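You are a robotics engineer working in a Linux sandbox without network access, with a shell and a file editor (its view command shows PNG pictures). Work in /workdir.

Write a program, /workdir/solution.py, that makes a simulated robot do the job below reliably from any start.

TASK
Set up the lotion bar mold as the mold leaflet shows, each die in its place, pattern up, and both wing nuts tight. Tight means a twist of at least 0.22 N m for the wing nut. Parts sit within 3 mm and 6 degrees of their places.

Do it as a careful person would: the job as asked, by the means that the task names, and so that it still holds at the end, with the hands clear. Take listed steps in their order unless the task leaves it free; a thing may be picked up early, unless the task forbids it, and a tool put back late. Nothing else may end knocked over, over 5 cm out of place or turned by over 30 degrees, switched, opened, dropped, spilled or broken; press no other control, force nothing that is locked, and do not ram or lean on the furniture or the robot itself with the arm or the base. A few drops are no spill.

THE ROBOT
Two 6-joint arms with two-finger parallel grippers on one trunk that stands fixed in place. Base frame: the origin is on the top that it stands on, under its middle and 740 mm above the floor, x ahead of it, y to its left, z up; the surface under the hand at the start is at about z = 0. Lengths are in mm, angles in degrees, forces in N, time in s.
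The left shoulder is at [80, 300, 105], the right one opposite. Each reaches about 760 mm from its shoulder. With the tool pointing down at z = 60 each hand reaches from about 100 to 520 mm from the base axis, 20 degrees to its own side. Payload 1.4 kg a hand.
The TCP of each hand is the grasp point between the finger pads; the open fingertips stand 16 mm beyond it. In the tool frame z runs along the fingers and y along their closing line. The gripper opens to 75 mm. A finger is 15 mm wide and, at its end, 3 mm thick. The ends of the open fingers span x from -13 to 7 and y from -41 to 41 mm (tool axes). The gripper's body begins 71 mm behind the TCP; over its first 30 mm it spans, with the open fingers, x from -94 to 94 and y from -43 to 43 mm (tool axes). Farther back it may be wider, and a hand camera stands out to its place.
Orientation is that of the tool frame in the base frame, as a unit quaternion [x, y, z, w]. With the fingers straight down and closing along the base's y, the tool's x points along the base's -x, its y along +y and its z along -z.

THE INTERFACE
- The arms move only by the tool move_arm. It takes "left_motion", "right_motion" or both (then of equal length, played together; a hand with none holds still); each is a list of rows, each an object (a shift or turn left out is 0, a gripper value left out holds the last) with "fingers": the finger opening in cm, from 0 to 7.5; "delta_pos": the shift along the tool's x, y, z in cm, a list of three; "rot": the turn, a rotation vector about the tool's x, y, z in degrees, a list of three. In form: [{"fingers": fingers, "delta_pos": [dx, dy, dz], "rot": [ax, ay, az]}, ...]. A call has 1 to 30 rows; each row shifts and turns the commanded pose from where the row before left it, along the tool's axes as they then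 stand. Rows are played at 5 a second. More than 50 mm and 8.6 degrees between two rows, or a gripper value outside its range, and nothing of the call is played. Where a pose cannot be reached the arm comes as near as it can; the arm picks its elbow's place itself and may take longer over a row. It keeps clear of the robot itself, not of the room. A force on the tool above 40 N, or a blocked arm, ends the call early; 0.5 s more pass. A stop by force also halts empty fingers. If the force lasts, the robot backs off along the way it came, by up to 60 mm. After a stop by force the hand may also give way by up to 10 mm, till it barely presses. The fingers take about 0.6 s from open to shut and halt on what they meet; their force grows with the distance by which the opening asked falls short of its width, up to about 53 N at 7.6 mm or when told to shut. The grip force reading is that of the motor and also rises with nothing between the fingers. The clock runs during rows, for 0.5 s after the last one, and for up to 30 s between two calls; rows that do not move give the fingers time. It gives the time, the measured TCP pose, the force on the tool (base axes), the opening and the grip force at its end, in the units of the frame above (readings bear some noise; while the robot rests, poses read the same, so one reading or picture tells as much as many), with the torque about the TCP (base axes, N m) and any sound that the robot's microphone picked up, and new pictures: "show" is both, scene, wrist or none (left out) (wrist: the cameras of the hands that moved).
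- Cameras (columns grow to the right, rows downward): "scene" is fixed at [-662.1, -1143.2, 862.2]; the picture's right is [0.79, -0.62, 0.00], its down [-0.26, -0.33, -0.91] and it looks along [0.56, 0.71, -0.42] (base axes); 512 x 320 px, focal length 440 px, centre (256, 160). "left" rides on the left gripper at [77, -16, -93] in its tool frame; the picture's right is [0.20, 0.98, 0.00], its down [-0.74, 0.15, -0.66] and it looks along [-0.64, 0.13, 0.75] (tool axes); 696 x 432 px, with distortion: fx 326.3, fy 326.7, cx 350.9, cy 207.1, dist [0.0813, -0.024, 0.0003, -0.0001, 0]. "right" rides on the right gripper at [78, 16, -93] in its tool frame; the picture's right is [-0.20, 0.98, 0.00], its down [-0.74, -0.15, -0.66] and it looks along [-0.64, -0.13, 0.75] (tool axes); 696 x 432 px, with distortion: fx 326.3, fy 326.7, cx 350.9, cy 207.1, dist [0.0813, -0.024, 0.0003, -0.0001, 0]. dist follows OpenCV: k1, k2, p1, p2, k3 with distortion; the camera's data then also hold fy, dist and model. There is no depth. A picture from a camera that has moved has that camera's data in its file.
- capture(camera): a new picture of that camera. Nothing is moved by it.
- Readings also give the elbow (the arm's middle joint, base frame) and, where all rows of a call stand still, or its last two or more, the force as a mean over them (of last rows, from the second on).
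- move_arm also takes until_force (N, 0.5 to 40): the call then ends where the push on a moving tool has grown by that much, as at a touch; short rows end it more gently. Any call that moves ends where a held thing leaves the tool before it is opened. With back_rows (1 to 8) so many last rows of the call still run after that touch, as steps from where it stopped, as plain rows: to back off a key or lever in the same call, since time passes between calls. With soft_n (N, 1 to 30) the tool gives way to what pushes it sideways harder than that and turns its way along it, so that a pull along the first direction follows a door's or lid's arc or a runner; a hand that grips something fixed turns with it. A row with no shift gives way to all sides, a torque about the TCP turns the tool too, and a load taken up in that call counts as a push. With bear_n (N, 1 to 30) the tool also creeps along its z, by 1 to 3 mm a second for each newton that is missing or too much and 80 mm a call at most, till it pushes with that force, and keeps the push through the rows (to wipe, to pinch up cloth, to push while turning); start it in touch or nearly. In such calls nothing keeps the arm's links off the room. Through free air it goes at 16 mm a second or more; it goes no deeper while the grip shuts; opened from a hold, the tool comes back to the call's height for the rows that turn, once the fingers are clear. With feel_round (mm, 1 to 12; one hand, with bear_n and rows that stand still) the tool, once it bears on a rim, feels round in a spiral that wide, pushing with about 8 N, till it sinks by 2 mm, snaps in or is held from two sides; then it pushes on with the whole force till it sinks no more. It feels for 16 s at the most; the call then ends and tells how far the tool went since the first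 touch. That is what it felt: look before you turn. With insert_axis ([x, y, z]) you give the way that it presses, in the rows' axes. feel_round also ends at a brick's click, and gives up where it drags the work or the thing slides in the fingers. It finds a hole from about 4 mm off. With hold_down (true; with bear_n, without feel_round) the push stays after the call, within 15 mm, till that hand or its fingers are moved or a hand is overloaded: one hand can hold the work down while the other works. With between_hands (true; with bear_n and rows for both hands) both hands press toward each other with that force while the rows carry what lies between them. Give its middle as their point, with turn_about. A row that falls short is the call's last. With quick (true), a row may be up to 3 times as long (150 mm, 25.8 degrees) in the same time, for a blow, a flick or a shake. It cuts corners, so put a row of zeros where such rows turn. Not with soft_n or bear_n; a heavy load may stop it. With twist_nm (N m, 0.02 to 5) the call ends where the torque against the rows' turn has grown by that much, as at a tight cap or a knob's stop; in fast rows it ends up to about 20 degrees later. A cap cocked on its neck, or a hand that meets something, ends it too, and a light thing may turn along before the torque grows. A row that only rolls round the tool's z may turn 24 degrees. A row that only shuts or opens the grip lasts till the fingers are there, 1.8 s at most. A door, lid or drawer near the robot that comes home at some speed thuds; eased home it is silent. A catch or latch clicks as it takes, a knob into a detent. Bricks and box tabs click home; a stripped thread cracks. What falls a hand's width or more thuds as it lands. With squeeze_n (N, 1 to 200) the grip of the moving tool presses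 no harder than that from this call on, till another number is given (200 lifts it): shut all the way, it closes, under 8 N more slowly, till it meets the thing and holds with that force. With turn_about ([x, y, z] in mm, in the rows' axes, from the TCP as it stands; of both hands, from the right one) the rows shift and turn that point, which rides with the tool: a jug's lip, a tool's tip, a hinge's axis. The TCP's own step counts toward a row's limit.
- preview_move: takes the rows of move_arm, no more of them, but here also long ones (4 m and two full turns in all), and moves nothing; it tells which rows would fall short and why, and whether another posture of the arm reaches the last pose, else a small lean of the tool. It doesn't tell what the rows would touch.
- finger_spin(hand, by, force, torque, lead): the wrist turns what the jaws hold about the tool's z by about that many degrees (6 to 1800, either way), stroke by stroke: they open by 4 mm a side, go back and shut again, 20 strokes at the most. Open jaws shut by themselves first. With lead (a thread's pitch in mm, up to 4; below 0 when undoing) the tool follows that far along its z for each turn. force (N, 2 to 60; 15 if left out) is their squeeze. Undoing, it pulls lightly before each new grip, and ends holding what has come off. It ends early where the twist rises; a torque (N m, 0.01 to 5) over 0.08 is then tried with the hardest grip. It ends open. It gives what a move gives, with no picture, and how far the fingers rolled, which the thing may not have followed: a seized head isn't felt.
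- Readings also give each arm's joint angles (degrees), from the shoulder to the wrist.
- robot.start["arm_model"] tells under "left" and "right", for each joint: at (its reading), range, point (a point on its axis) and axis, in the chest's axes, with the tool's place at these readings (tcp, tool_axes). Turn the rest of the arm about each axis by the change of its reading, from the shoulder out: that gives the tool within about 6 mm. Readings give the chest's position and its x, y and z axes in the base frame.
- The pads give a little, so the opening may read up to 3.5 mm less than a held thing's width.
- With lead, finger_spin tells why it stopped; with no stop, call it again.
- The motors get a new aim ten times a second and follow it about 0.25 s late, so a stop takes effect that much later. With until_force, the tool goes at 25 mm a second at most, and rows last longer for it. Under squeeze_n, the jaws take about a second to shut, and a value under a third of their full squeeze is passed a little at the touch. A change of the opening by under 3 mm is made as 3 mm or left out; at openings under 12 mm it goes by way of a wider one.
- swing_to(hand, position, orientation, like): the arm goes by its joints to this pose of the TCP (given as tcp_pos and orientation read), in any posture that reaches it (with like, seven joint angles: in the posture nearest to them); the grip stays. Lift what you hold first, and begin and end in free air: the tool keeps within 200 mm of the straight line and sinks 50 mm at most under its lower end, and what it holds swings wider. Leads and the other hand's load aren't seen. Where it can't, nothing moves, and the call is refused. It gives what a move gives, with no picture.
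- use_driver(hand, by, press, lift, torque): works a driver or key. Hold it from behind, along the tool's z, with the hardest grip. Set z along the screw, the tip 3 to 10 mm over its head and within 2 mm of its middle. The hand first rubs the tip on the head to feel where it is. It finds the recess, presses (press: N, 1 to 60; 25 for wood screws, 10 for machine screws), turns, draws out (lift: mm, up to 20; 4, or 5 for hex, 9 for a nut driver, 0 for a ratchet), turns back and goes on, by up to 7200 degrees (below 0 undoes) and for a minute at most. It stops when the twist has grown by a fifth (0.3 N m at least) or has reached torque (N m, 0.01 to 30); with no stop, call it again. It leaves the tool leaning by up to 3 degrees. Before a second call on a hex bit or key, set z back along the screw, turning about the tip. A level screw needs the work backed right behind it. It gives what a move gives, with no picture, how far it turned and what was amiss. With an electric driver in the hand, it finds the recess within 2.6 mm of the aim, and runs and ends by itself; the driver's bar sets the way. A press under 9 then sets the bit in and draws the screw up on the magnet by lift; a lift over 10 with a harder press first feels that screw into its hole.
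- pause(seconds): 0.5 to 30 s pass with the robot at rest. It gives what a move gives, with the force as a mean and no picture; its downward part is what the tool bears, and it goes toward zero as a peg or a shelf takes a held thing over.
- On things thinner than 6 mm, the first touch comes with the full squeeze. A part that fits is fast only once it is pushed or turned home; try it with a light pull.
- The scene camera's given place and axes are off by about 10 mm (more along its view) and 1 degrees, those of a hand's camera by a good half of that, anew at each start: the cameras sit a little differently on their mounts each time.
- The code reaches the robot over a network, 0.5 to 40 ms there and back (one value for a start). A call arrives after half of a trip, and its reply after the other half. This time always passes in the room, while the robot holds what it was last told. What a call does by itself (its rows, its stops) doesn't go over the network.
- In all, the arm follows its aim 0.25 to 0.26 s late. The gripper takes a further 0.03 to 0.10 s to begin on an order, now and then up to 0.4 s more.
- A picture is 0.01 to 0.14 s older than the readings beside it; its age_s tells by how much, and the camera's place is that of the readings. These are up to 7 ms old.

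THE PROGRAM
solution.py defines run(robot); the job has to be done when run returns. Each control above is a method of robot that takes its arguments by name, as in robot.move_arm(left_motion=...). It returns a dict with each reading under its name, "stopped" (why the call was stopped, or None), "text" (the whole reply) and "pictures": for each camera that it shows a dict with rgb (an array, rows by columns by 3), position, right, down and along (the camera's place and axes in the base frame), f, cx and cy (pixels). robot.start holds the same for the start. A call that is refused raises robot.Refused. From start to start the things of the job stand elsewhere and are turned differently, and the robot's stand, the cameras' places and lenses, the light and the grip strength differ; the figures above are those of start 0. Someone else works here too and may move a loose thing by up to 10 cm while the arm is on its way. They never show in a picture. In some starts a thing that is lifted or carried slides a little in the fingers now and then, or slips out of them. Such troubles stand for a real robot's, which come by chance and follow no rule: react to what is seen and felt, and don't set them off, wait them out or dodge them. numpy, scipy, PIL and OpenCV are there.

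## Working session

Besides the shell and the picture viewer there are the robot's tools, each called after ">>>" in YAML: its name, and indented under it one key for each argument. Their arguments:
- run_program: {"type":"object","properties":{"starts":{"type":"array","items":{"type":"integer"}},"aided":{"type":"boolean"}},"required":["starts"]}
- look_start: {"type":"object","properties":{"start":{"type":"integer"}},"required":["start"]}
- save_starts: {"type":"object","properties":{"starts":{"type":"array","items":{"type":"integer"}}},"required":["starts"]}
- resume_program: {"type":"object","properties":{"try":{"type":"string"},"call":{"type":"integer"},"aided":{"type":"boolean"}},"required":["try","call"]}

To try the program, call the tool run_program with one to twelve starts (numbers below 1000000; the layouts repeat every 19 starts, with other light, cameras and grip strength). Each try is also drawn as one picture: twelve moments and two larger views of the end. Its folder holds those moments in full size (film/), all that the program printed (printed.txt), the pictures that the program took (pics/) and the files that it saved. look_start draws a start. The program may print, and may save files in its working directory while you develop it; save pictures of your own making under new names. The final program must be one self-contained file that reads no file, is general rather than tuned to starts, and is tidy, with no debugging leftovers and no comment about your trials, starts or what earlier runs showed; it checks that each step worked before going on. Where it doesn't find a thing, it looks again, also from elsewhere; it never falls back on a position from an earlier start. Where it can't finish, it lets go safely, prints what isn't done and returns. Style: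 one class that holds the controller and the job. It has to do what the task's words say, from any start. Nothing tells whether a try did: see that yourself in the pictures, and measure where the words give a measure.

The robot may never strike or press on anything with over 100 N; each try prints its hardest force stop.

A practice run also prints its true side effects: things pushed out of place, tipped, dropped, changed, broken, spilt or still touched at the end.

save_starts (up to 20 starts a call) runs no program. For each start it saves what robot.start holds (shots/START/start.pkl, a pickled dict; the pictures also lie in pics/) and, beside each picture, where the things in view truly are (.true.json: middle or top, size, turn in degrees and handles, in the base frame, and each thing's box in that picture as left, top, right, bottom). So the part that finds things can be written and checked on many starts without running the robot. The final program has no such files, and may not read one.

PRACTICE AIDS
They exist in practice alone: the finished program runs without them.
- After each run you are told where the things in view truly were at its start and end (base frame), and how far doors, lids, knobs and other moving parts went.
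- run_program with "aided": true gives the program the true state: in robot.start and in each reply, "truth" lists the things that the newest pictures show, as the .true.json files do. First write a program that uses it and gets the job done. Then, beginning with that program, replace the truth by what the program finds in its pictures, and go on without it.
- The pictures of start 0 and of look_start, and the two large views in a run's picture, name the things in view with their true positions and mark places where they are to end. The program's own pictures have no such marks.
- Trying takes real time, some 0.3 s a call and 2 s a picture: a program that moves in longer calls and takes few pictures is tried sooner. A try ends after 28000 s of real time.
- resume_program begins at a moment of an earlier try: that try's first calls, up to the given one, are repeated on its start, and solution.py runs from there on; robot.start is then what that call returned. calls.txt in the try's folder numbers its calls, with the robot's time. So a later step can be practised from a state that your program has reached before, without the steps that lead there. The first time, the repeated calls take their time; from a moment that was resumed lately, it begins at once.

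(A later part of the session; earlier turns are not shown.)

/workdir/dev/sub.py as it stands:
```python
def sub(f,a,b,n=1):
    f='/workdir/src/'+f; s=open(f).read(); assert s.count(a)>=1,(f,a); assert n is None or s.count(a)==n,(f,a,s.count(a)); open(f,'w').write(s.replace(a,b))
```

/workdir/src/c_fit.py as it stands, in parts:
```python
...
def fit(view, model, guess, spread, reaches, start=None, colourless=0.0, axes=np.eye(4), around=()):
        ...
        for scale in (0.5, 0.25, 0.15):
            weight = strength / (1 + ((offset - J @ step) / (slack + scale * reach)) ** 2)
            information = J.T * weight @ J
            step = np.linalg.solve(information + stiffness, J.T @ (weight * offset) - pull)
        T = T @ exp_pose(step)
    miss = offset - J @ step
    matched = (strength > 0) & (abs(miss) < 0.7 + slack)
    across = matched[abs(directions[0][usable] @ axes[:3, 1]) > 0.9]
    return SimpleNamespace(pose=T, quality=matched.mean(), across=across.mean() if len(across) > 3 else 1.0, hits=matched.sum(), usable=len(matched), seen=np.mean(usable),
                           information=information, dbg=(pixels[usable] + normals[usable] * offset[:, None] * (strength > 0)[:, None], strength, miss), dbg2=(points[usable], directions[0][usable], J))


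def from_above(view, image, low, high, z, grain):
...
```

```bash
cd /workdir && cat src/a_geo.py src/b_cam.py
```

```text
"""Sets up the lotion bar mold: dies, walls, dividers, clamp frame and wing nuts.

The right hand brings the small parts within reach of the left hand, which assembles.
Everything is found with the hand cameras, by fitting box models to the pictures.
Poses are 4 x 4 matrices; lengths are in mm and angles in degrees.
"""
from collections import namedtuple
from contextlib import suppress
from functools import cache, partial
from itertools import combinations, islice, product
from types import SimpleNamespace

import cv2
import numpy as np
from numpy.linalg import inv, norm
from scipy.optimize import least_squares
from scipy.spatial.transform import Rotation

LEFT, RIGHT = 'left', 'right'
OTHER = {LEFT: RIGHT, RIGHT: LEFT}


# ---------------------------------------------------------------- poses

def pose(x=0.0, y=0.0, z=0.0, yaw=0.0):
    c, s = np.cos(np.radians(yaw)), np.sin(np.radians(yaw))
    return np.array([[c, -s, 0, x], [s, c, 0, y], [0, 0, 1, z], [0, 0, 0, 1]])


def exp_pose(step):
    """The pose of a shift and a rotation vector."""
    T = np.eye(4)
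    T[:3, :3] = cv2.Rodrigues(np.radians(np.array(step[3:], float)))[0]
    T[:3, 3] = step[:3]
    return T


def log_pose(T):
    return np.r_[T[:3, 3], Rotation.from_matrix(T[:3, :3]).as_rotvec(degrees=True)]


def adjoint(T):
    """Turns a small step in the axes of T into the same step in the axes that T is given in."""
    R = T[:3, :3]
    return np.block([[R, np.radians(np.cross(T[:3, 3], R.T).T)], [np.zeros((3, 3)), R]])


def tilt(x=0.0, y=0.0):
    return exp_pose([0, 0, 0, x, y, 0])


def apply(T, points):
    return np.asarray(points, float) @ T[:3, :3].T + T[:3, 3]


def yaw_of(T):
    return np.degrees(np.arctan2(T[1, 0], T[0, 0]))


def wrap(angle, period=360):
    return (angle + period / 2) % period - period / 2


def level(T, z=None):
    """The pose with its tilt taken out, and at height z if that is given."""
    return pose(T[0, 3], T[1, 3], T[2, 3] if z is None else z, yaw_of(T))


def turned_like(T, other):
    """The pose, or the same turned half round if that is more like the other one."""
    return T @ pose(yaw=180) if T[:2, 0] @ other[:2, 0] < 0 else T


def apart(A, B):
    return norm(A[:2, 3] - B[:2, 3])


DOWN = np.diag([-1.0, 1.0, -1.0, 1.0])  # the tool with its fingers down, facing +x


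# ---------------------------------------------------------------- the arms

ARM_BASE = {LEFT: np.array([60.0, 300.0, 105.0]), RIGHT: np.array([60.0, -300.0, 105.0])}
MIRROR = {LEFT: -1, RIGHT: 1}
SHOULDER, UPPER_ARM, FOREARM, WRIST_LINK, ELBOW_BEND = 20.0, 264.0, 252.2, 74.2, np.radians(13.76)
WRIST_TO_TCP = np.array([44.4, 0.0, 166.0])
JOINT_MIN = np.array([-148.0, -88, 2, -88, 2, -118])
JOINT_MAX = np.array([173.0, 118, 175, 88, 178, 118])


def forward_kinematics(hand, joints):
    pan, lift, elbow, bend, swing, roll = np.radians(joints)
    side = MIRROR[hand]
    out = np.array([np.cos(pan), side * np.sin(pan), 0])
    across = np.array([-out[1], out[0], 0])

    def ray(angle):
        return np.sin(angle) * out + [0, 0, np.cos(angle)]

    total = lift + elbow + bend
    wrist = (ARM_BASE[hand] + SHOULDER * out + UPPER_ARM * ray(lift)
             + FOREARM * ray(lift + elbow - ELBOW_BEND) + WRIST_LINK * ray(total))
    z = np.sin(swing) * ray(total) + side * np.cos(swing) * across
    ahead = ray(total - np.pi / 2)
    x = -np.cos(roll) * ahead - side * np.sin(roll) * np.cross(z, ahead)
    T = np.eye(4)
    T[:3, :3] = np.c_[x, np.cross(z, x), z]
    T[:3, 3] = wrist + T[:3, :3] @ WRIST_TO_TCP
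    return T


def inverse_kinematics(hand, T):
    """Joint angles for a tool pose; beyond reach the elbow comes out straight."""
    side = MIRROR[hand]
    wrist = apply(T, -WRIST_TO_TCP) - ARM_BASE[hand]
    pan = np.arctan2(wrist[1], wrist[0])
    out = np.array([np.cos(pan), np.sin(pan), 0])
    x, z = T[:3, 0], T[:3, 2]
    total = np.arctan2(z @ out, z[2]) % (2 * np.pi)
    swing = np.arccos(np.clip(side * (z[1] * out[0] - z[0] * out[1]), -1, 1))
    r = norm(wrist[:2]) - SHOULDER - WRIST_LINK * np.sin(total)
    h = wrist[2] - WRIST_LINK * np.cos(total)
    fold = np.arccos(np.clip((r * r + h * h - UPPER_ARM ** 2 - FOREARM ** 2) / (2 * UPPER_ARM * FOREARM), -1, 1))
    lift = np.arctan2(r, h) - np.arctan2(FOREARM * np.sin(fold), UPPER_ARM + FOREARM * np.cos(fold))
    elbow = fold + ELBOW_BEND
    ahead = -np.cos(total) * out + [0, 0, np.sin(total)]
    roll = np.arctan2(np.cross(x, ahead) @ z, -ahead @ x)
    return np.degrees([side * pan, lift, elbow, total - lift - elbow, swing, side * roll])


def joint_margin(joints):
    """Degrees left to the nearest joint limit or to a stretched elbow."""
    return min((joints - JOINT_MIN).min(), (JOINT_MAX - joints).min(), joints[2] - 25)


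# How large an arm's errors may be: joint zeros, sag of two joints, place and tilt of its foot, camera mount.
ERROR_SPREAD = np.array([1.5, 1.5, 1.5, 2.5, 2, 2.5, 0.7, 0.7, 0.1, 0.1, 5, 0.5, 0.5, 0.4, 0.2, 0.5, 0.25, 0.25, 0.25])


def true_pose(hand, read, errors):
    """Where the tool is when its pose is read as `read`."""
    joints = inverse_kinematics(hand, read)
    upper = UPPER_ARM * np.sin(np.radians(joints[1])) - 60
    fore = FOREARM * np.sin(np.radians(joints[1] + joints[2]) - ELBOW_BEND) - 220
    sag = [0, errors[6] * (upper + 0.6 * fore) / 300, errors[7] * fore / 500, 0, 0, 0]
    foot = pose(*ARM_BASE[hand][:2]) @ exp_pose([*errors[8:13], 0]) @ pose(*-ARM_BASE[hand][:2])
    return foot @ forward_kinematics(hand, joints + errors[:6] + sag) @ inv(forward_kinematics(hand, joints)) @ read


def motor_pose(hand, T, errors):
    """The pose to ask for so that the tool truly comes to T."""
    read = T
    for _ in range(3):
        read = T @ inv(true_pose(hand, read, errors)) @ read
    return read


def polar_pose(hand, azimuth, radius, z, pitch=0.0, roll=0.0):
    """A tool pose told from the foot of the arm; pitch tips the fingers outward."""
    return (pose(*ARM_BASE[hand][:2], 0, azimuth) @ pose(radius, 0, z) @ tilt(y=-pitch)
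            @ pose(yaw=roll) @ DOWN)


def bearing(hand, T):
    """Azimuth and radius of a pose, told from the foot of the arm."""
    x, y = T[:2, 3] - ARM_BASE[hand][:2]
    return np.degrees(np.arctan2(y, x)), np.hypot(x, y)


# ---------------------------------------------------------------- pictures

# The outline of a finger in the tool frame, with y counted from its inner face.
FINGER_OUTLINE = np.array([[7.4, 22.48, -48], [7.13, 7.56, -11.67], [7.04, 2.73, 16.12],
                           [5.7, 0.19, 16.57], [-6.75, -0.36, 13.73], [-29.7, 0.9, -12.5]])
FINGER_WAIST = [[7.2, 7.6, -11.7], [7.2, 0, -11.7], [-29, 0, -11.7], [-22, 5, -11.7]]
FINGER_SOLIDS = [np.array(FINGER_WAIST + [[7.1, 0, 16.6], [7.1, 2.8, 16.2], [-7, 0, 14]]),
                 np.array(FINGER_WAIST + [[7.4, 24, -51], [7.4, 24, -65], [7.4, 0, -65], [-80, 0, -68], [-45, 1, -30]])]
GRIPPER_BODY = np.array(list(product([7], [-50, 50], [-55, -95])))


@cache
def gripper_points(gap):
    """Points all over the fingers and the underside of the gripper, whose far side hangs lower, in the tool frame."""
    fingers = np.vstack([np.linspace(a, b, 12) for solid in FINGER_SOLIDS for a, b in combinations(solid, 2)]) + [0, gap / 2, 0]
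    body = [(x, y, -71 if x > -60 else -45) for x, y in product(np.linspace(-100, 94, 26), np.linspace(-48, 48, 13))]
    return np.vstack([fingers, fingers * [1, -1, 1], body])


def project(view, points):
    """Pixels of points that are given in the camera's frame."""
    return points[..., :2] / np.maximum(points[..., 2:], 1) * view.focal + view.centre


def sample(image, pixels):
    flat = pixels.reshape(len(pixels), -1, 2).astype(np.float32)
    values = cv2.remap(image, flat[..., 0], flat[..., 1], cv2.INTER_LINEAR, borderMode=cv2.BORDER_CONSTANT)
    return values.reshape(pixels.shape[:-1] + image.shape[2:])


def paint(image, pixels, value=1):
    """Fills the convex hull of some pixels."""
    corners = np.round(np.clip(pixels, -1e5, 1e5) * 16).astype(np.int32)
    cv2.fillConvexPoly(image, cv2.convexHull(corners), value, shift=4)


def develop(picture):
    """A picture without its distortion, in linear light."""
    focal = np.array([picture['f'], picture['fy']])
    centre = np.array([picture['cx'], picture['cy']]) - 0.5
    K = np.array([[focal[0], 0, centre[0]], [0, focal[1], centre[1]], [0, 0, 1]])
    rows, columns = picture['rgb'].shape[:2]
    maps = cv2.initUndistortRectifyMap(K, np.array(picture['dist'], float), None, K, (columns, rows), cv2.CV_32FC1)
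    light = ((picture['rgb'] / 255) ** 2.2).astype(np.float32)
    light = np.maximum(cv2.GaussianBlur(cv2.remap(light, *maps, cv2.INTER_CUBIC), (0, 0), 0.7), 0)
    inside = (maps[0] > 3) & (maps[0] < columns - 4) & (maps[1] > 3) & (maps[1] < rows - 4)
    return SimpleNamespace(focal=focal, centre=centre, light=light, clear=inside.astype(np.float32), members={})


def mask_gripper(view, mount, gap):
    """Strikes the fingers and the gripper's body from the usable pixels."""
    covered = np.zeros(view.clear.shape, np.uint8)
    solids = [(solid + [0, gap / 2, 0]) * [1, side, 1] for solid in FINGER_SOLIDS for side in (-1, 1)]
    for solid in solids + [GRIPPER_BODY]:
        paint(covered, project(view, apply(inv(mount), solid)))
    view.clear *= 1 - cv2.dilate(covered, np.ones((7, 7)))


def find_edges(view, pixels, normals, reach, member=None, plain=None):
    """Looks along the normals for the edge that leads out of the pixels of `member`.

    Any other edge counts by `plain`. Gives the distance to each edge and a weight, which is 0 where there is none.
    """
    steps = np.arange(-reach - 3, reach + 3.1, 0.5)
    line = pixels[:, None] + steps[:, None] * normals[:, None]
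    along = normals[:, None, ::-1] * [-1.2, 1.2]
    light = sum(sample(view.light, line + k * along) for k in (-1, 0, 1)) / 3
    slope = np.zeros(line.shape[:2])
    slope[:, 1:-1] = norm(light[:, 2:] - light[:, :-2], axis=2)
    contrast = slope / (norm(light, axis=2) + 0.01)
    peak = (slope >= np.roll(slope, 1, 1)) & (slope > np.roll(slope, -1, 1)) & (abs(steps) <= reach)
    score = peak * (contrast > 0.05) * np.minimum(contrast / 0.15, 1) * (sample(view.clear, line) > 0.99)
    if member is not None:
        share = sum(sample(member, line + k * along) for k in (-1, 0, 1)) / 3
        drop = sum(np.roll(share, k, 1) - np.roll(share, -k, 1) for k in (3, 4, 5)) / 3
        score *= np.maximum(plain[:, None], drop * (drop > 0.25) * (plain[:, None] < 0.7))
    best = (score * np.exp(-(steps / reach) ** 2)).argmax(1).clip(1, len(steps) - 2)
    rows = np.arange(len(pixels))
    before, top, after = (slope[rows, best + k] for k in (-1, 0, 1))
    fine = 0.25 * (before - after) / np.minimum(before - 2 * top + after, -1e-9)
    return steps[best] + fine.clip(-0.5, 0.5), score[rows, best]


def image_motion(view, T, points, directions):
    """Pixels and edge normals of model points, and how a small move of the model shifts them."""
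    seen = apply(T, points)
    pixels = project(view, seen)
    normals = project(view, apply(T, points + 0.1 * directions[0])) - pixels
    normals = normals[:, ::-1] * [-1, 1] / (norm(normals, axis=1, keepdims=True) + 1e-12)
    outward = project(view, apply(T, points + 0.1 * directions[1])) - pixels
    normals *= np.sign((normals * outward).sum(1, keepdims=True))
    scaled = normals * view.focal
    gradient = np.c_[scaled, -(scaled * seen[:, :2]).sum(1) / seen[:, 2]] / seen[:, 2:] @ T[:3, :3]
    return pixels, normals, np.c_[gradient, np.radians(np.cross(points, gradient))]


def fit_mount(view, nominal, gap):
    """The camera's true pose in the tool frame, from the outline of the open fingers."""
    points, tangents = [], []
    for side in (-1, 1):
        corners = (FINGER_OUTLINE + [0, gap / 2, 0]) * [1, side, 1]
        for a, b, count in zip(corners, corners[1:], (16, 12, 2, 6, 14)):
            points += [a + t * (b - a) for t in np.linspace(0, 1, count + 2)[1:-1]]
            tangents += [side * (b - a) / norm(b - a)] * count
    points, tangents = np.array(points), np.array(tangents)
    directions = np.array([tangents, np.cross(tangents, nominal[:3, 3] - points) / 100])
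    normals = image_motion(view, inv(nominal), points, directions)[1]
    shade = np.log(cv2.GaussianBlur(view.light.max(2), (0, 0), 1) + 0.002)
    shifts = np.array(list(product(range(-14, 15), range(-14, 15), range(-24, 25, 2))), float)
    pixels = project(view, apply(inv(nominal), points) + shifts[:, None])
    step = (sample(shade, pixels + 3 * normals) - sample(shade, pixels - 3 * normals)).clip(-0.8, 0.8).mean(1)
    T = exp_pose([*shifts[step.argmax()], 0, 0, 0]) @ inv(nominal)
    stiffness = np.diag(1 / np.array([5, 4, 6, 0.5, 0.5, 0.5]) ** 2)
    for reach in (6, 4, 3, 3, 2, 2, 2):
        pixels, normals, J = image_motion(view, T, points, directions)
        offset, weight = find_edges(view, pixels, normals, reach)
        weight *= sample(shade, pixels + 3 * normals) > sample(shade, pixels - 3 * normals)
        weight /= (1 + (offset / (0.2 * reach)) ** 2) * 0.4 ** 2
        T = T @ exp_pose(np.linalg.solve(J.T * weight @ J + stiffness,
                                         J.T @ (weight * offset) - stiffness @ log_pose(nominal @ T)))
    return inv(T), np.mean((weight > 0) & (abs(offset) < 0.7))


def read_tool(reply, hand):
    """The tool's pose as the motors tell it."""
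    T = np.eye(4)
    T[:3, :3] = Rotation.from_quat(reply[hand + '_orientation']).as_matrix()
    T[:3, 3] = reply[hand + '_tcp_pos']
    return T


def read_camera(picture):
    """The camera's pose as the motors tell it."""
    T = np.eye(4)
    T[:3, :3] = Rotation.from_matrix(np.c_[picture['right'], picture['down'], picture['along']]).as_matrix()
    T[:3, 3] = picture['position']
    return T
```

```bash
cd /workdir && sed -n 1,150p src/c_fit.py; cut -c1-200 runs/044_start33/dev.txt | sed -n '/grabbed n 505/,$p' | grep -v "   plate\|footprint" | head -40
```

```text
# ---------------------------------------------------------------- the parts

def prism(polygon, low, high, axes=(0, 1, 2), taper=1.0):
    """A convex polygon (counter-clockwise) drawn out from low to high, where it is smaller by `taper`."""
    polygon = np.array(polygon, float)
    bottom, top = (np.c_[polygon * k, np.full(len(polygon), z)] for z, k in ((low, 1), (high, taper)))
    sides = np.cross(np.roll(bottom, -1, 0) - bottom, top - bottom)
    normals = np.vstack([sides, [0, 0, -1], [0, 0, 1]])
    offsets = np.r_[(sides * bottom).sum(1), -low, high]
    edges = np.concatenate([np.stack(ends, 1) for ends in
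                            ((bottom, np.roll(bottom, 1, 0)), (top, np.roll(top, 1, 0)), (bottom, top))])
    return SimpleNamespace(corners=np.vstack([bottom, top])[:, axes], normals=normals[:, axes],
                           offsets=offsets, edges=edges[..., axes])


def box(length, width, low, high, x=0.0, y=0.0):
    return prism(np.array([[-1, -1], [1, -1], [1, 1], [-1, 1]]) * [length / 2, width / 2] + [x, y], low, high)


def cylinder(radius, low, high, x=0.0, taper=1.0):
    turn = np.arange(16) * np.pi / 8
    return prism(np.c_[np.cos(turn), np.sin(turn)] * radius * 1.013 + [x, 0], low, high, taper=taper)


def part(name, colour, solids, holes=(), period=180, spacing=2.0, face=None, lowest=-1.0):
    """A model of solids less holes, which looks the same again after a turn by `period`.

    It holds points along its edges; `rim` marks those round its top face. Below `lowest` its holder may hide it.
    """
    points, tangents = [], []
    for a, b in np.concatenate([solid.edges for solid in [*solids, *holes]]):
        count = max(1, round(norm(b - a) / spacing))
        points += [a + (k + 0.5) / count * (b - a) for k in range(count)]
        tangents += [(b - a) / norm(b - a)] * count
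    points, tangents = np.array(points), np.array(tangents)
    corners = np.vstack([solid.corners for solid in solids])
    height = corners[:, 2].max()

    def material(spots):
        solid, hole = (np.any([(spots @ s.normals.T < s.offsets).all(1) for s in group], axis=0) for group in (solids, holes))
        return solid & ~hole

    aside, below = 0.15 * np.cross(tangents, [0, 0, 1]), points - [0, 0, 0.05]
    rim = (abs(points[:, 2] - (face or height)) < 0.01) & (material(below + aside) != material(below - aside))
    return SimpleNamespace(name=name, kind=name.split()[-1], colour=colour, solids=solids, holes=holes, period=period, points=points,
                           tangents=tangents, rim=rim, corners=corners, height=height, lowest=lowest, middle=np.array([0, 0, height / 2]),
                           radius=norm(corners[:, :2], axis=1).max())


# The plate's origin is the middle of its top face; its label lies toward -y. All other origins are underneath.
PLATE_TOP, TRAY_TOP, RAIL_TOP, STUD_X, STUD_HEIGHT = 17.0, 5.0, 15.0, 110.0, 68.0
DIE_HEIGHT, BOSS_HEIGHT, GROOVE_DEPTH, GROOVE_Y = 14.0, 5.0, 6.0, 23.5
BOSS_X, SLOT_X = (-56.4, 0.0, 56.4), (-84.6, -28.2, 28.2, 84.6)
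PLATE = part('plate', 'steel', [box(259.1, 99.4, -0.1, 0)], [box(170, 14, -0.1, 0, y=-40)], 360, 3, lowest=-0.05)
PLATE_OUTLINE = part('plate', 'steel or label', PLATE.solids, spacing=3, lowest=-0.05)
STUDS = part('studs', 'steel', [cylinder(4, 0, STUD_HEIGHT, x) for x in (-STUD_X, STUD_X)])
DIES = {colour: part(colour + ' die', colour, [box(48, 34, 0, DIE_HEIGHT)]) for colour in ('yellow', 'pink', 'green')}
WALL = part('wall', 'ivory', [box(186.3, 11, 0, 46)], [box(7.2, 4, 0, 46, x, 3.5) for x in SLOT_X], 360, lowest=4)
DIVIDER = part('divider', 'blue', [box(42.8, 5.9, 0, 40)], spacing=1.2, lowest=8)
FRAME = part('frame', 'black', [box(250, 58, 0, 8)],
             [box(50.3, 36, 0, 8, x) for x in BOSS_X] + [cylinder(4.8, 0, 8, x) for x in (-STUD_X, STUD_X)],
             spacing=3, lowest=7.9)
FRAME_OUTLINE = part('frame', 'black', FRAME.solids, spacing=3, lowest=FRAME.lowest)
WING = np.array([[7, 2.5], [17, 7], [20.5, 18.5], [18, 20.6], [12, 20.3], [7.2, 12.4]])
NUT = part('wing nut', 'yellow',
           [cylinder(9.55, 0, 12.1, taper=0.82)] + [prism(wing, -1.85, 1.85, (0, 2, 1)) for wing in (WING, WING[::-1] * [-1, 1])],
           [cylinder(4.35, 0, 12.1)], face=12.1)


def altered(thing, **changes):
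    return SimpleNamespace(**{**vars(thing), **changes})


def top_face(model):
    """The model with only the edges round its top face, which show even when it sits between other parts."""
    return altered(model, **{key: vars(model)[key][model.rim] for key in ('points', 'tangents', 'rim')})


def covers(model, eye, points, within=np.inf):
    """Which of the sight lines from the eye through the points meet the model, within so many times their length."""
    def span(solid):
        slope = (points - eye) @ solid.normals.T + 1e-12
        reach = (solid.offsets - solid.normals @ eye) / slope
        return np.where(slope < 0, reach, -np.inf).max(1), np.where(slope > 0, reach, np.inf).min(1)

    gaps = [span(hole) for hole in model.holes]
    hit = np.zeros(len(points), bool)
    for start, end in map(span, model.solids):
        hit |= (end > start) & (start < within) & ~np.any([(a < start + 1e-6) & (b > end - 1e-6) for a, b in gaps], axis=0)
    return hit


def outline(model, eye, with_rim=False):
    """Points of the model's silhouette, their directions along it and out of it, and which are only rim."""
    aside = np.cross(model.tangents, model.points - eye)
    aside /= norm(aside, axis=1, keepdims=True) + 1e-9
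    outward = covers(model, eye, model.points - 0.15 * aside).astype(int) - covers(model, eye, model.points + 0.15 * aside)
    keep = ((outward != 0) | (model.rim & with_rim)) & (model.points[:, 2] > model.lowest)
    aside[outward < 0] *= -1
    return model.points[keep], np.array([model.tangents[keep], aside[keep]]), outward[keep] == 0


# ---------------------------------------------------------------- finding the parts

def ramp(values, zero, one):
    return np.clip((values - zero) / (one - zero), 0, 1)


def log_colours(view):
    """Logarithms of red over green, of blue over green and of green."""
    logs = np.log(cv2.GaussianBlur(view.light, (0, 0), 0.8) + 0.001)
    return np.dstack([logs[..., 0] - logs[..., 1], logs[..., 2] - logs[..., 1], logs[..., 1]])


def table_colour(views):
    """The commonest dull green, by which the camera's colour cast is taken out."""
    colours = np.vstack([log_colours(view)[view.clear > 0] for view in views])
    counts, reds, blues = np.histogram2d(*colours[:, :2].T, 50, [[-0.85, -0.25], [-0.45, 0.15]])
    blurred = cv2.GaussianBlur(counts, (0, 0), 2)
    blurred *= (blues[None, 1:] - reds[1:, None] > 0) * (blues[None, 1:] + reds[1:, None] < -0.3)
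    red, blue = np.unravel_index(blurred.argmax(), counts.shape)
    return np.median(colours[norm(colours[:, :2] - [reds[red], blues[blue]], axis=1) < 0.1], axis=0)


def membership(view, colour):
    """For each pixel, from 0 to 1, whether it has this colour."""
    if colour in view.members:
        return view.members[colour]
    red, blue, shade = np.moveaxis(view.colours, 2, 0)
    pale = ramp(red - blue, 0.9, 0.65) * ramp(shade, -1.9, -1.4)
    if colour == 'steel':
        member = pale * ramp(red - blue, 0, 0.09) * ramp(red, 0.25, 0.38)
    elif colour == 'steel or label':
        member = np.maximum(pale * ramp(red - blue, 0.05, 0.16) * ramp(red, 0.2, 0.34),
                            cv2.dilate(ramp(blue - red, 0.12, 0.3), np.ones((3, 3))))
    elif colour == 'ivory':
        member = pale * ramp(red - blue, 0.12, 0.27) * ramp(red, 0.2, 0.34)
    elif colour == 'table':
        member = ramp(np.hypot(red, blue), 0.24, 0.16)
    elif colour == 'black':
        member = ramp(shade, -1.1, -1.9)
    elif colour == 'blue':
        member = ramp(blue - red, 0.35, 0.95)
    elif colour == 'green':
        member = ramp(blue, -0.2, -0.6) * ramp(red, 0.4, 0.2)
    elif colour == 'pink':
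        member = ramp(red, 0.7, 1.05) * ramp(blue, -0.1, 0.1)
    else:
        member = ramp(red - blue, 0.8, 1.7) * ramp(blue, -0.1, -0.4) * ramp(red, 0.2, 0.4)
grabbed n 505 pos [261.23 395.46  78.92] lag [-1.62  0.18  1.78 -0.14 -0.23  0.05] F [-0.9 -0.9 -1.2] M [ 0.   -0.03  0.  ] gap 0.0 38.7 
   locate [np.float64(0.17), np.float64(0.18), np.float64(0.41), np.float64(0.11), np.float64(0.14)]
   locate [np.float64(0.46), np.float64(0.15), np.float64(0.31), np.float64(0.2), np.float64(0.19)]
   locate [np.float64(0.45), np.float64(0.16), np.float64(0.3), np.float64(0.3), np.float64(0.3)]
   locate [np.float64(0.46), np.float64(0.17), np.float64(0.3), np.float64(0.36), np.float64(0.35)]
   locate [np.float64(0.47), np.float64(0.16), np.float64(0.3), np.float64(0.27), np.float64(0.21)]
   locate [np.float64(0.47), np.float64(0.17), np.float64(0.3), np.float64(0.17), np.float64(0.3)]
   locate [np.float64(0.35), np.float64(0.23), np.float64(0.3), np.float64(0.19), np.float64(0.18)]
   locate [np.float64(0.4), np.float64(0.21), np.float64(0.3), np.float64(0.35), np.float64(0.37)]
TROUBLE 731 the wall cannot be picked up
   locate [np.float64(0.46), np.float64(0.27), np.float64(0.3), np.float64(0.21), np.float64(0.17)]
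   locate [np.float64(0.45), np.float64(0.16), np.float64(0.29), np.float64(0.29), np.float64(0.17)]
   locate [np.float64(0.46), np.float64(0.17), np.float64(0.29), np.float64(0.37), np.float64(0.36)]
   locate [np.float64(0.34), np.float64(0.17), np.float64(0.3), np.float64(0.19), np.float64(0.19)]
   locate [np.float64(0.45), np.float64(0.16), np.float64(0.29), np.float64(0.35), np.float64(0.34)]
   locate [np.float64(0.47), np.float64(0.25), np.float64(0.3), np.float64(0.22), np.float64(0.36)]
   locate [np.float64(0.47), np.float64(0.3), np.float64(0.3), np.float64(0.36), np.float64(0.36)]
   locate [np.float64(0.49), np.float64(0.29), np.float64(0.3), np.float64(0.24), np.float64(0.2)]
TROUBLE 957 the wall cannot be picked up
ERROR 958 the wall cannot be picked up
```

```bash
cd /workdir/dev && python3 - <<'E'
from sub import sub
sub('c_fit.py','''    return SimpleNamespace(pose=T, quality=matched.mean(), across=across.mean() if len(across) > 3 else 1.0, hits=matched.sum(), usable=len(matched), seen=np.mean(usable),
                           information=information, dbg=(pixels[usable] + normals[usable] * offset[:, None] * (strength > 0)[:, None], strength, miss), dbg2=(points[usable], directions[0][usable], J))
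''','''    return SimpleNamespace(pose=T, quality=matched.mean(), across=across.mean() if len(across) > 3 else 1.0,
                           dbg=(pixels[usable] + normals[usable] * offset[:, None] * (strength > 0)[:, None], strength, miss), dbg2=(points[usable], directions[0][usable], J),  # dev
                           hits=matched.sum(), usable=len(matched), seen=np.mean(usable), information=information)
''')
E
cd /workdir && cat > build.sh <<'E'
#!/bin/sh
cd /workdir
if [ -n "$1" ]; then cat src/[a-y]_*.py dev/hook.py "$@" > solution.py
else cat src/[a-z]_*.py | grep -vE '^\s*(say\(|state\(|checkpoint\(|if halted: say\()|# dev$' > solution.py; fi
python3 -c "import solution"
E
./build.sh; wc solution.py; grep -n "say\|state(\|checkpoint\|truth\|dbg" solution.py; awk 'length>120' solution.py | wc -l;  awk 'length>120 {print FNR": "$0}' solution.py; python3 -m pyflakes solution.py 2>&1 | head
```

```text
 1802 12351 98356 solution.py
49
184:     fingers = np.vstack([np.linspace(a, b, 12) for solid in FINGER_SOLIDS for a, b in combinations(solid, 2)]) + [0, gap / 2, 0]
347:         solid, hole = (np.any([(spots @ s.normals.T < s.offsets).all(1) for s in group], axis=0) for group in (solids, holes))
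352:     return SimpleNamespace(name=name, kind=name.split()[-1], colour=colour, solids=solids, holes=holes, period=period, points=points,
353:                            tangents=tangents, rim=rim, corners=corners, height=height, lowest=lowest, middle=np.array([0, 0, height / 2]),
373:            [cylinder(9.55, 0, 12.1, taper=0.82)] + [prism(wing, -1.85, 1.85, (0, 2, 1)) for wing in (WING, WING[::-1] * [-1, 1])],
396:         hit |= (end > start) & (start < within) & ~np.any([(a < start + 1e-6) & (b > end - 1e-6) for a, b in gaps], axis=0)
404:     outward = covers(model, eye, model.points - 0.15 * aside).astype(int) - covers(model, eye, model.points + 0.15 * aside)
491:             return SimpleNamespace(pose=guess, quality=0.0, across=0.0, hits=0, usable=0, seen=0.0, information=np.zeros((6, 6)))
493:         offset, strength = find_edges(view, pixels[usable], normals[usable], reach, member, np.where(crease[usable], 0.7, colourless))
586:     rim, around = np.percentile(cv2.dilate(edges, np.ones((7, 7)))[outside == 0], 25), np.percentile(edges[outside > 3], 95)
592:     mask = cv2.morphologyEx((membership(view, model.colour) * view.clear > 0.7).astype(np.uint8), cv2.MORPH_CLOSE, np.ones((5, 5)))
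598:             if model.radius ** 2 / 6 < area < 200 * model.radius and (place > WORKSPACE[0]).all() and (place < WORKSPACE[1]).all()]
605:     images = [cv2.GaussianBlur(membership(view, model.colour) * view.clear + 0.55 * (1 - view.clear), (0, 0), 1) for view in views]
613:             score = score * sample(image, pixels).mean(1) ** 3 * abs(np.linalg.det(spots.transpose(0, 2, 1) @ spots)) ** 0.5
615:         noise = random.normal(size=(count, 6)) * random.random((count, 1)) * spread * [1, 1, 1, 3 * tumbling, 3 * tumbling, 3]
617:         turns, middles = Rotation.from_rotvec(noise[:, 3:], degrees=True) * turns[parents], middles[parents] + noise[:, :3]
629:             fits = [fit(view, altered(model, lowest=-1), T, [1.5, 1.5, 1.5, give, give, give], reaches, colourless=0.3) for view in views]
631:             T = T @ exp_pose(np.linalg.solve(total, sum(fitted.information @ log_pose(inv(T) @ fitted.pose) for fitted in fits)))
632:         results.append((sum(fitted.hits for fitted in fits) / max(60, sum(fitted.usable for fitted in fits)) - 0.05 * tumbling, T))
650:     return T @ over if any([shows_pocket(other, T) for other in views if facing(other, T) > 0.8 * facing(view, T)]) else T
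659:         beyond = (rays[:, 0] > 0) & (view.camera[2, 3] + rays[:, 2] / rays[:, 0] * (WORKSPACE[1][0] - view.camera[0, 3]) > 30)
702:          'nut': [(Z, 0, 30), (Y, 1, 0), (-Y, 1, 0), (0.79 * Y - 0.61 * Z, 2, 0), (-0.79 * Y - 0.61 * Z, 2, 0), (-Z, 3, 0)],
921:         weights = [np.linalg.cholesky(inv(inv(sighting.information + 1e-4 * np.eye(6)) + floor)).T for sighting in sightings]
924:             places = {key: T @ pose(dx, dy, 0, turn) for key, T, (dx, dy, turn) in zip(keys, first, x[count:].reshape(-1, 3))}
925:             off = np.array([weight @ log_pose(inv(self.camera(hand, sighting.read, x[:count]) @ sighting.seen) @ places[sighting.key])
980:                    [(0, -20, 120, 0, 0), (15, 20, 80, 0, 70), (-15, 20, 80, 0, -70), (0, 10, 70, 0, 0), (0, -60, 120, 20, 0)])
985:                    [(0, 0, 135, 0, 0), (0, -20, 125, 0, 80), (0, -20, 125, 0, -80), (0, -70, 170, 18, 0), (-15, 20, 120, 0, 30), (15, -40, 120, 0, -30)])
996:             self.travel(RIGHT, self.leaned(RIGHT, polar_pose(RIGHT, bearing(RIGHT, self.plate)[0] + turn, 350, 170, pitch)))
998:             fits = [settle_fit(view, PLATE, guess, LOOSE) for _, guess in detect(view, PLATE, PLATE_TOP, middle - 60, middle + 60)]
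1046:             marks.append((without(view, [thing for thing in self.built() if thing[0] in (STUDS, NUT)] + held), FRAME_OUTLINE, seat, 0.45))
1047:         for (slack, reaches), (shown, model, seat, colourless) in product(((5, [8, 4]), (15, [32, 24, 16, 8, 4])), marks):
1111:             if self.follow_plate(self.look(LEFT)) and apart(self.plate, before) < 8 and self.straight(LEFT, poses[0], step=15):
1169:                 low, high = solid.corners.min(0) - [margin, margin, 99], solid.corners.max(0) + [margin, margin, margin / 4]
1184:                     margin = min(margin, max(joint_margin(self.joints_for(hand, way @ grip)) for way in self.ways(model, seat)))
1205:             return fit(view, altered(model, lowest=model.lowest if fresh else -1), pads @ exp_pose([x, 0, z, 0, pitch, 0]) @ inv(PADS) @ grip,
1212:             slides = product((0, -2.5, 2.5, -5, 5), [0], (0, -4, 4)) if fresh else product([0], (0, 2.5, -2.5, 5, 8), (0, -4, 4))
1268:         for x, y, turn in product(range(120, 440, 15), range(-100, 121 if hand == RIGHT else 500, 15), (0, 20, -20, 40, -40, 70, -70, 100, -100)):
1274:                 options.append((max(reach - 360, 0) / 4 + max(210 - np.hypot(x, y), 0) / 2.5 + reach / 100 + abs(turn) / 20 - room, T))
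1298:             footprint = np.array(list(product(*np.linspace(-1, 1, 9) * (abs(model.corners[:, :2]).max(0)[:, None] + 8), [0])))
1300:             if sample((1 - membership(view, 'table')) * view.clear, pixels).sum() < 8 and self.lower(hand, T @ grip, 9) < 10:
1338:         self.travel(hand, self.leaned(hand, polar_pose(hand, azimuth, max(radius - height / 5, 160), height, 0, roll)), OPEN)
1348:         views, others = zip(*(self.sift(hand, self.view_from_above(hand, place, 170 if model is WALL else 120, roll), model)
1363:         for (axis, height, width), sign, rest, pitch in product(HANDLES[model.kind], (1, -1), RESTS[model.kind], PITCHES):
1419:         fitted = fit(self.look(RIGHT), altered(WALL, lowest=-1), wall, [6, 6, 6, 2, 2, 2], [32, 24, 16, 8, 4, 3, 2], colourless=0.3)
1527:         fitted = fit(view, altered(model, lowest=-1), resting, [3, 0.5, 0.02, 0.5, 12 / model.radius, 0.5], [6, 4, 3, 2],
1554:         """Takes the held part past the ledges over its seat, pushes it home and lets go. Gives the seat and the grip."""
1623:                 + [(WALL, pose(0, side * GROOVE_Y, -GROOVE_DEPTH, 90 + 90 * side), [GROOVE_DEPTH], (0, 3 * side)) for side in (-1, 1)]
1633:         path = [start @ pose(z=lead * part / 360, yaw=part) for part in np.linspace(0, angle, int(abs(angle) / step) + 2)[1:]]
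1638:         return next((angle - 10 for angle in range(-10, 181, 10) if not self.reaches(LEFT, T @ pose(yaw=sense * angle), 4)), 180)
python3.13: No module named pyflakes
```

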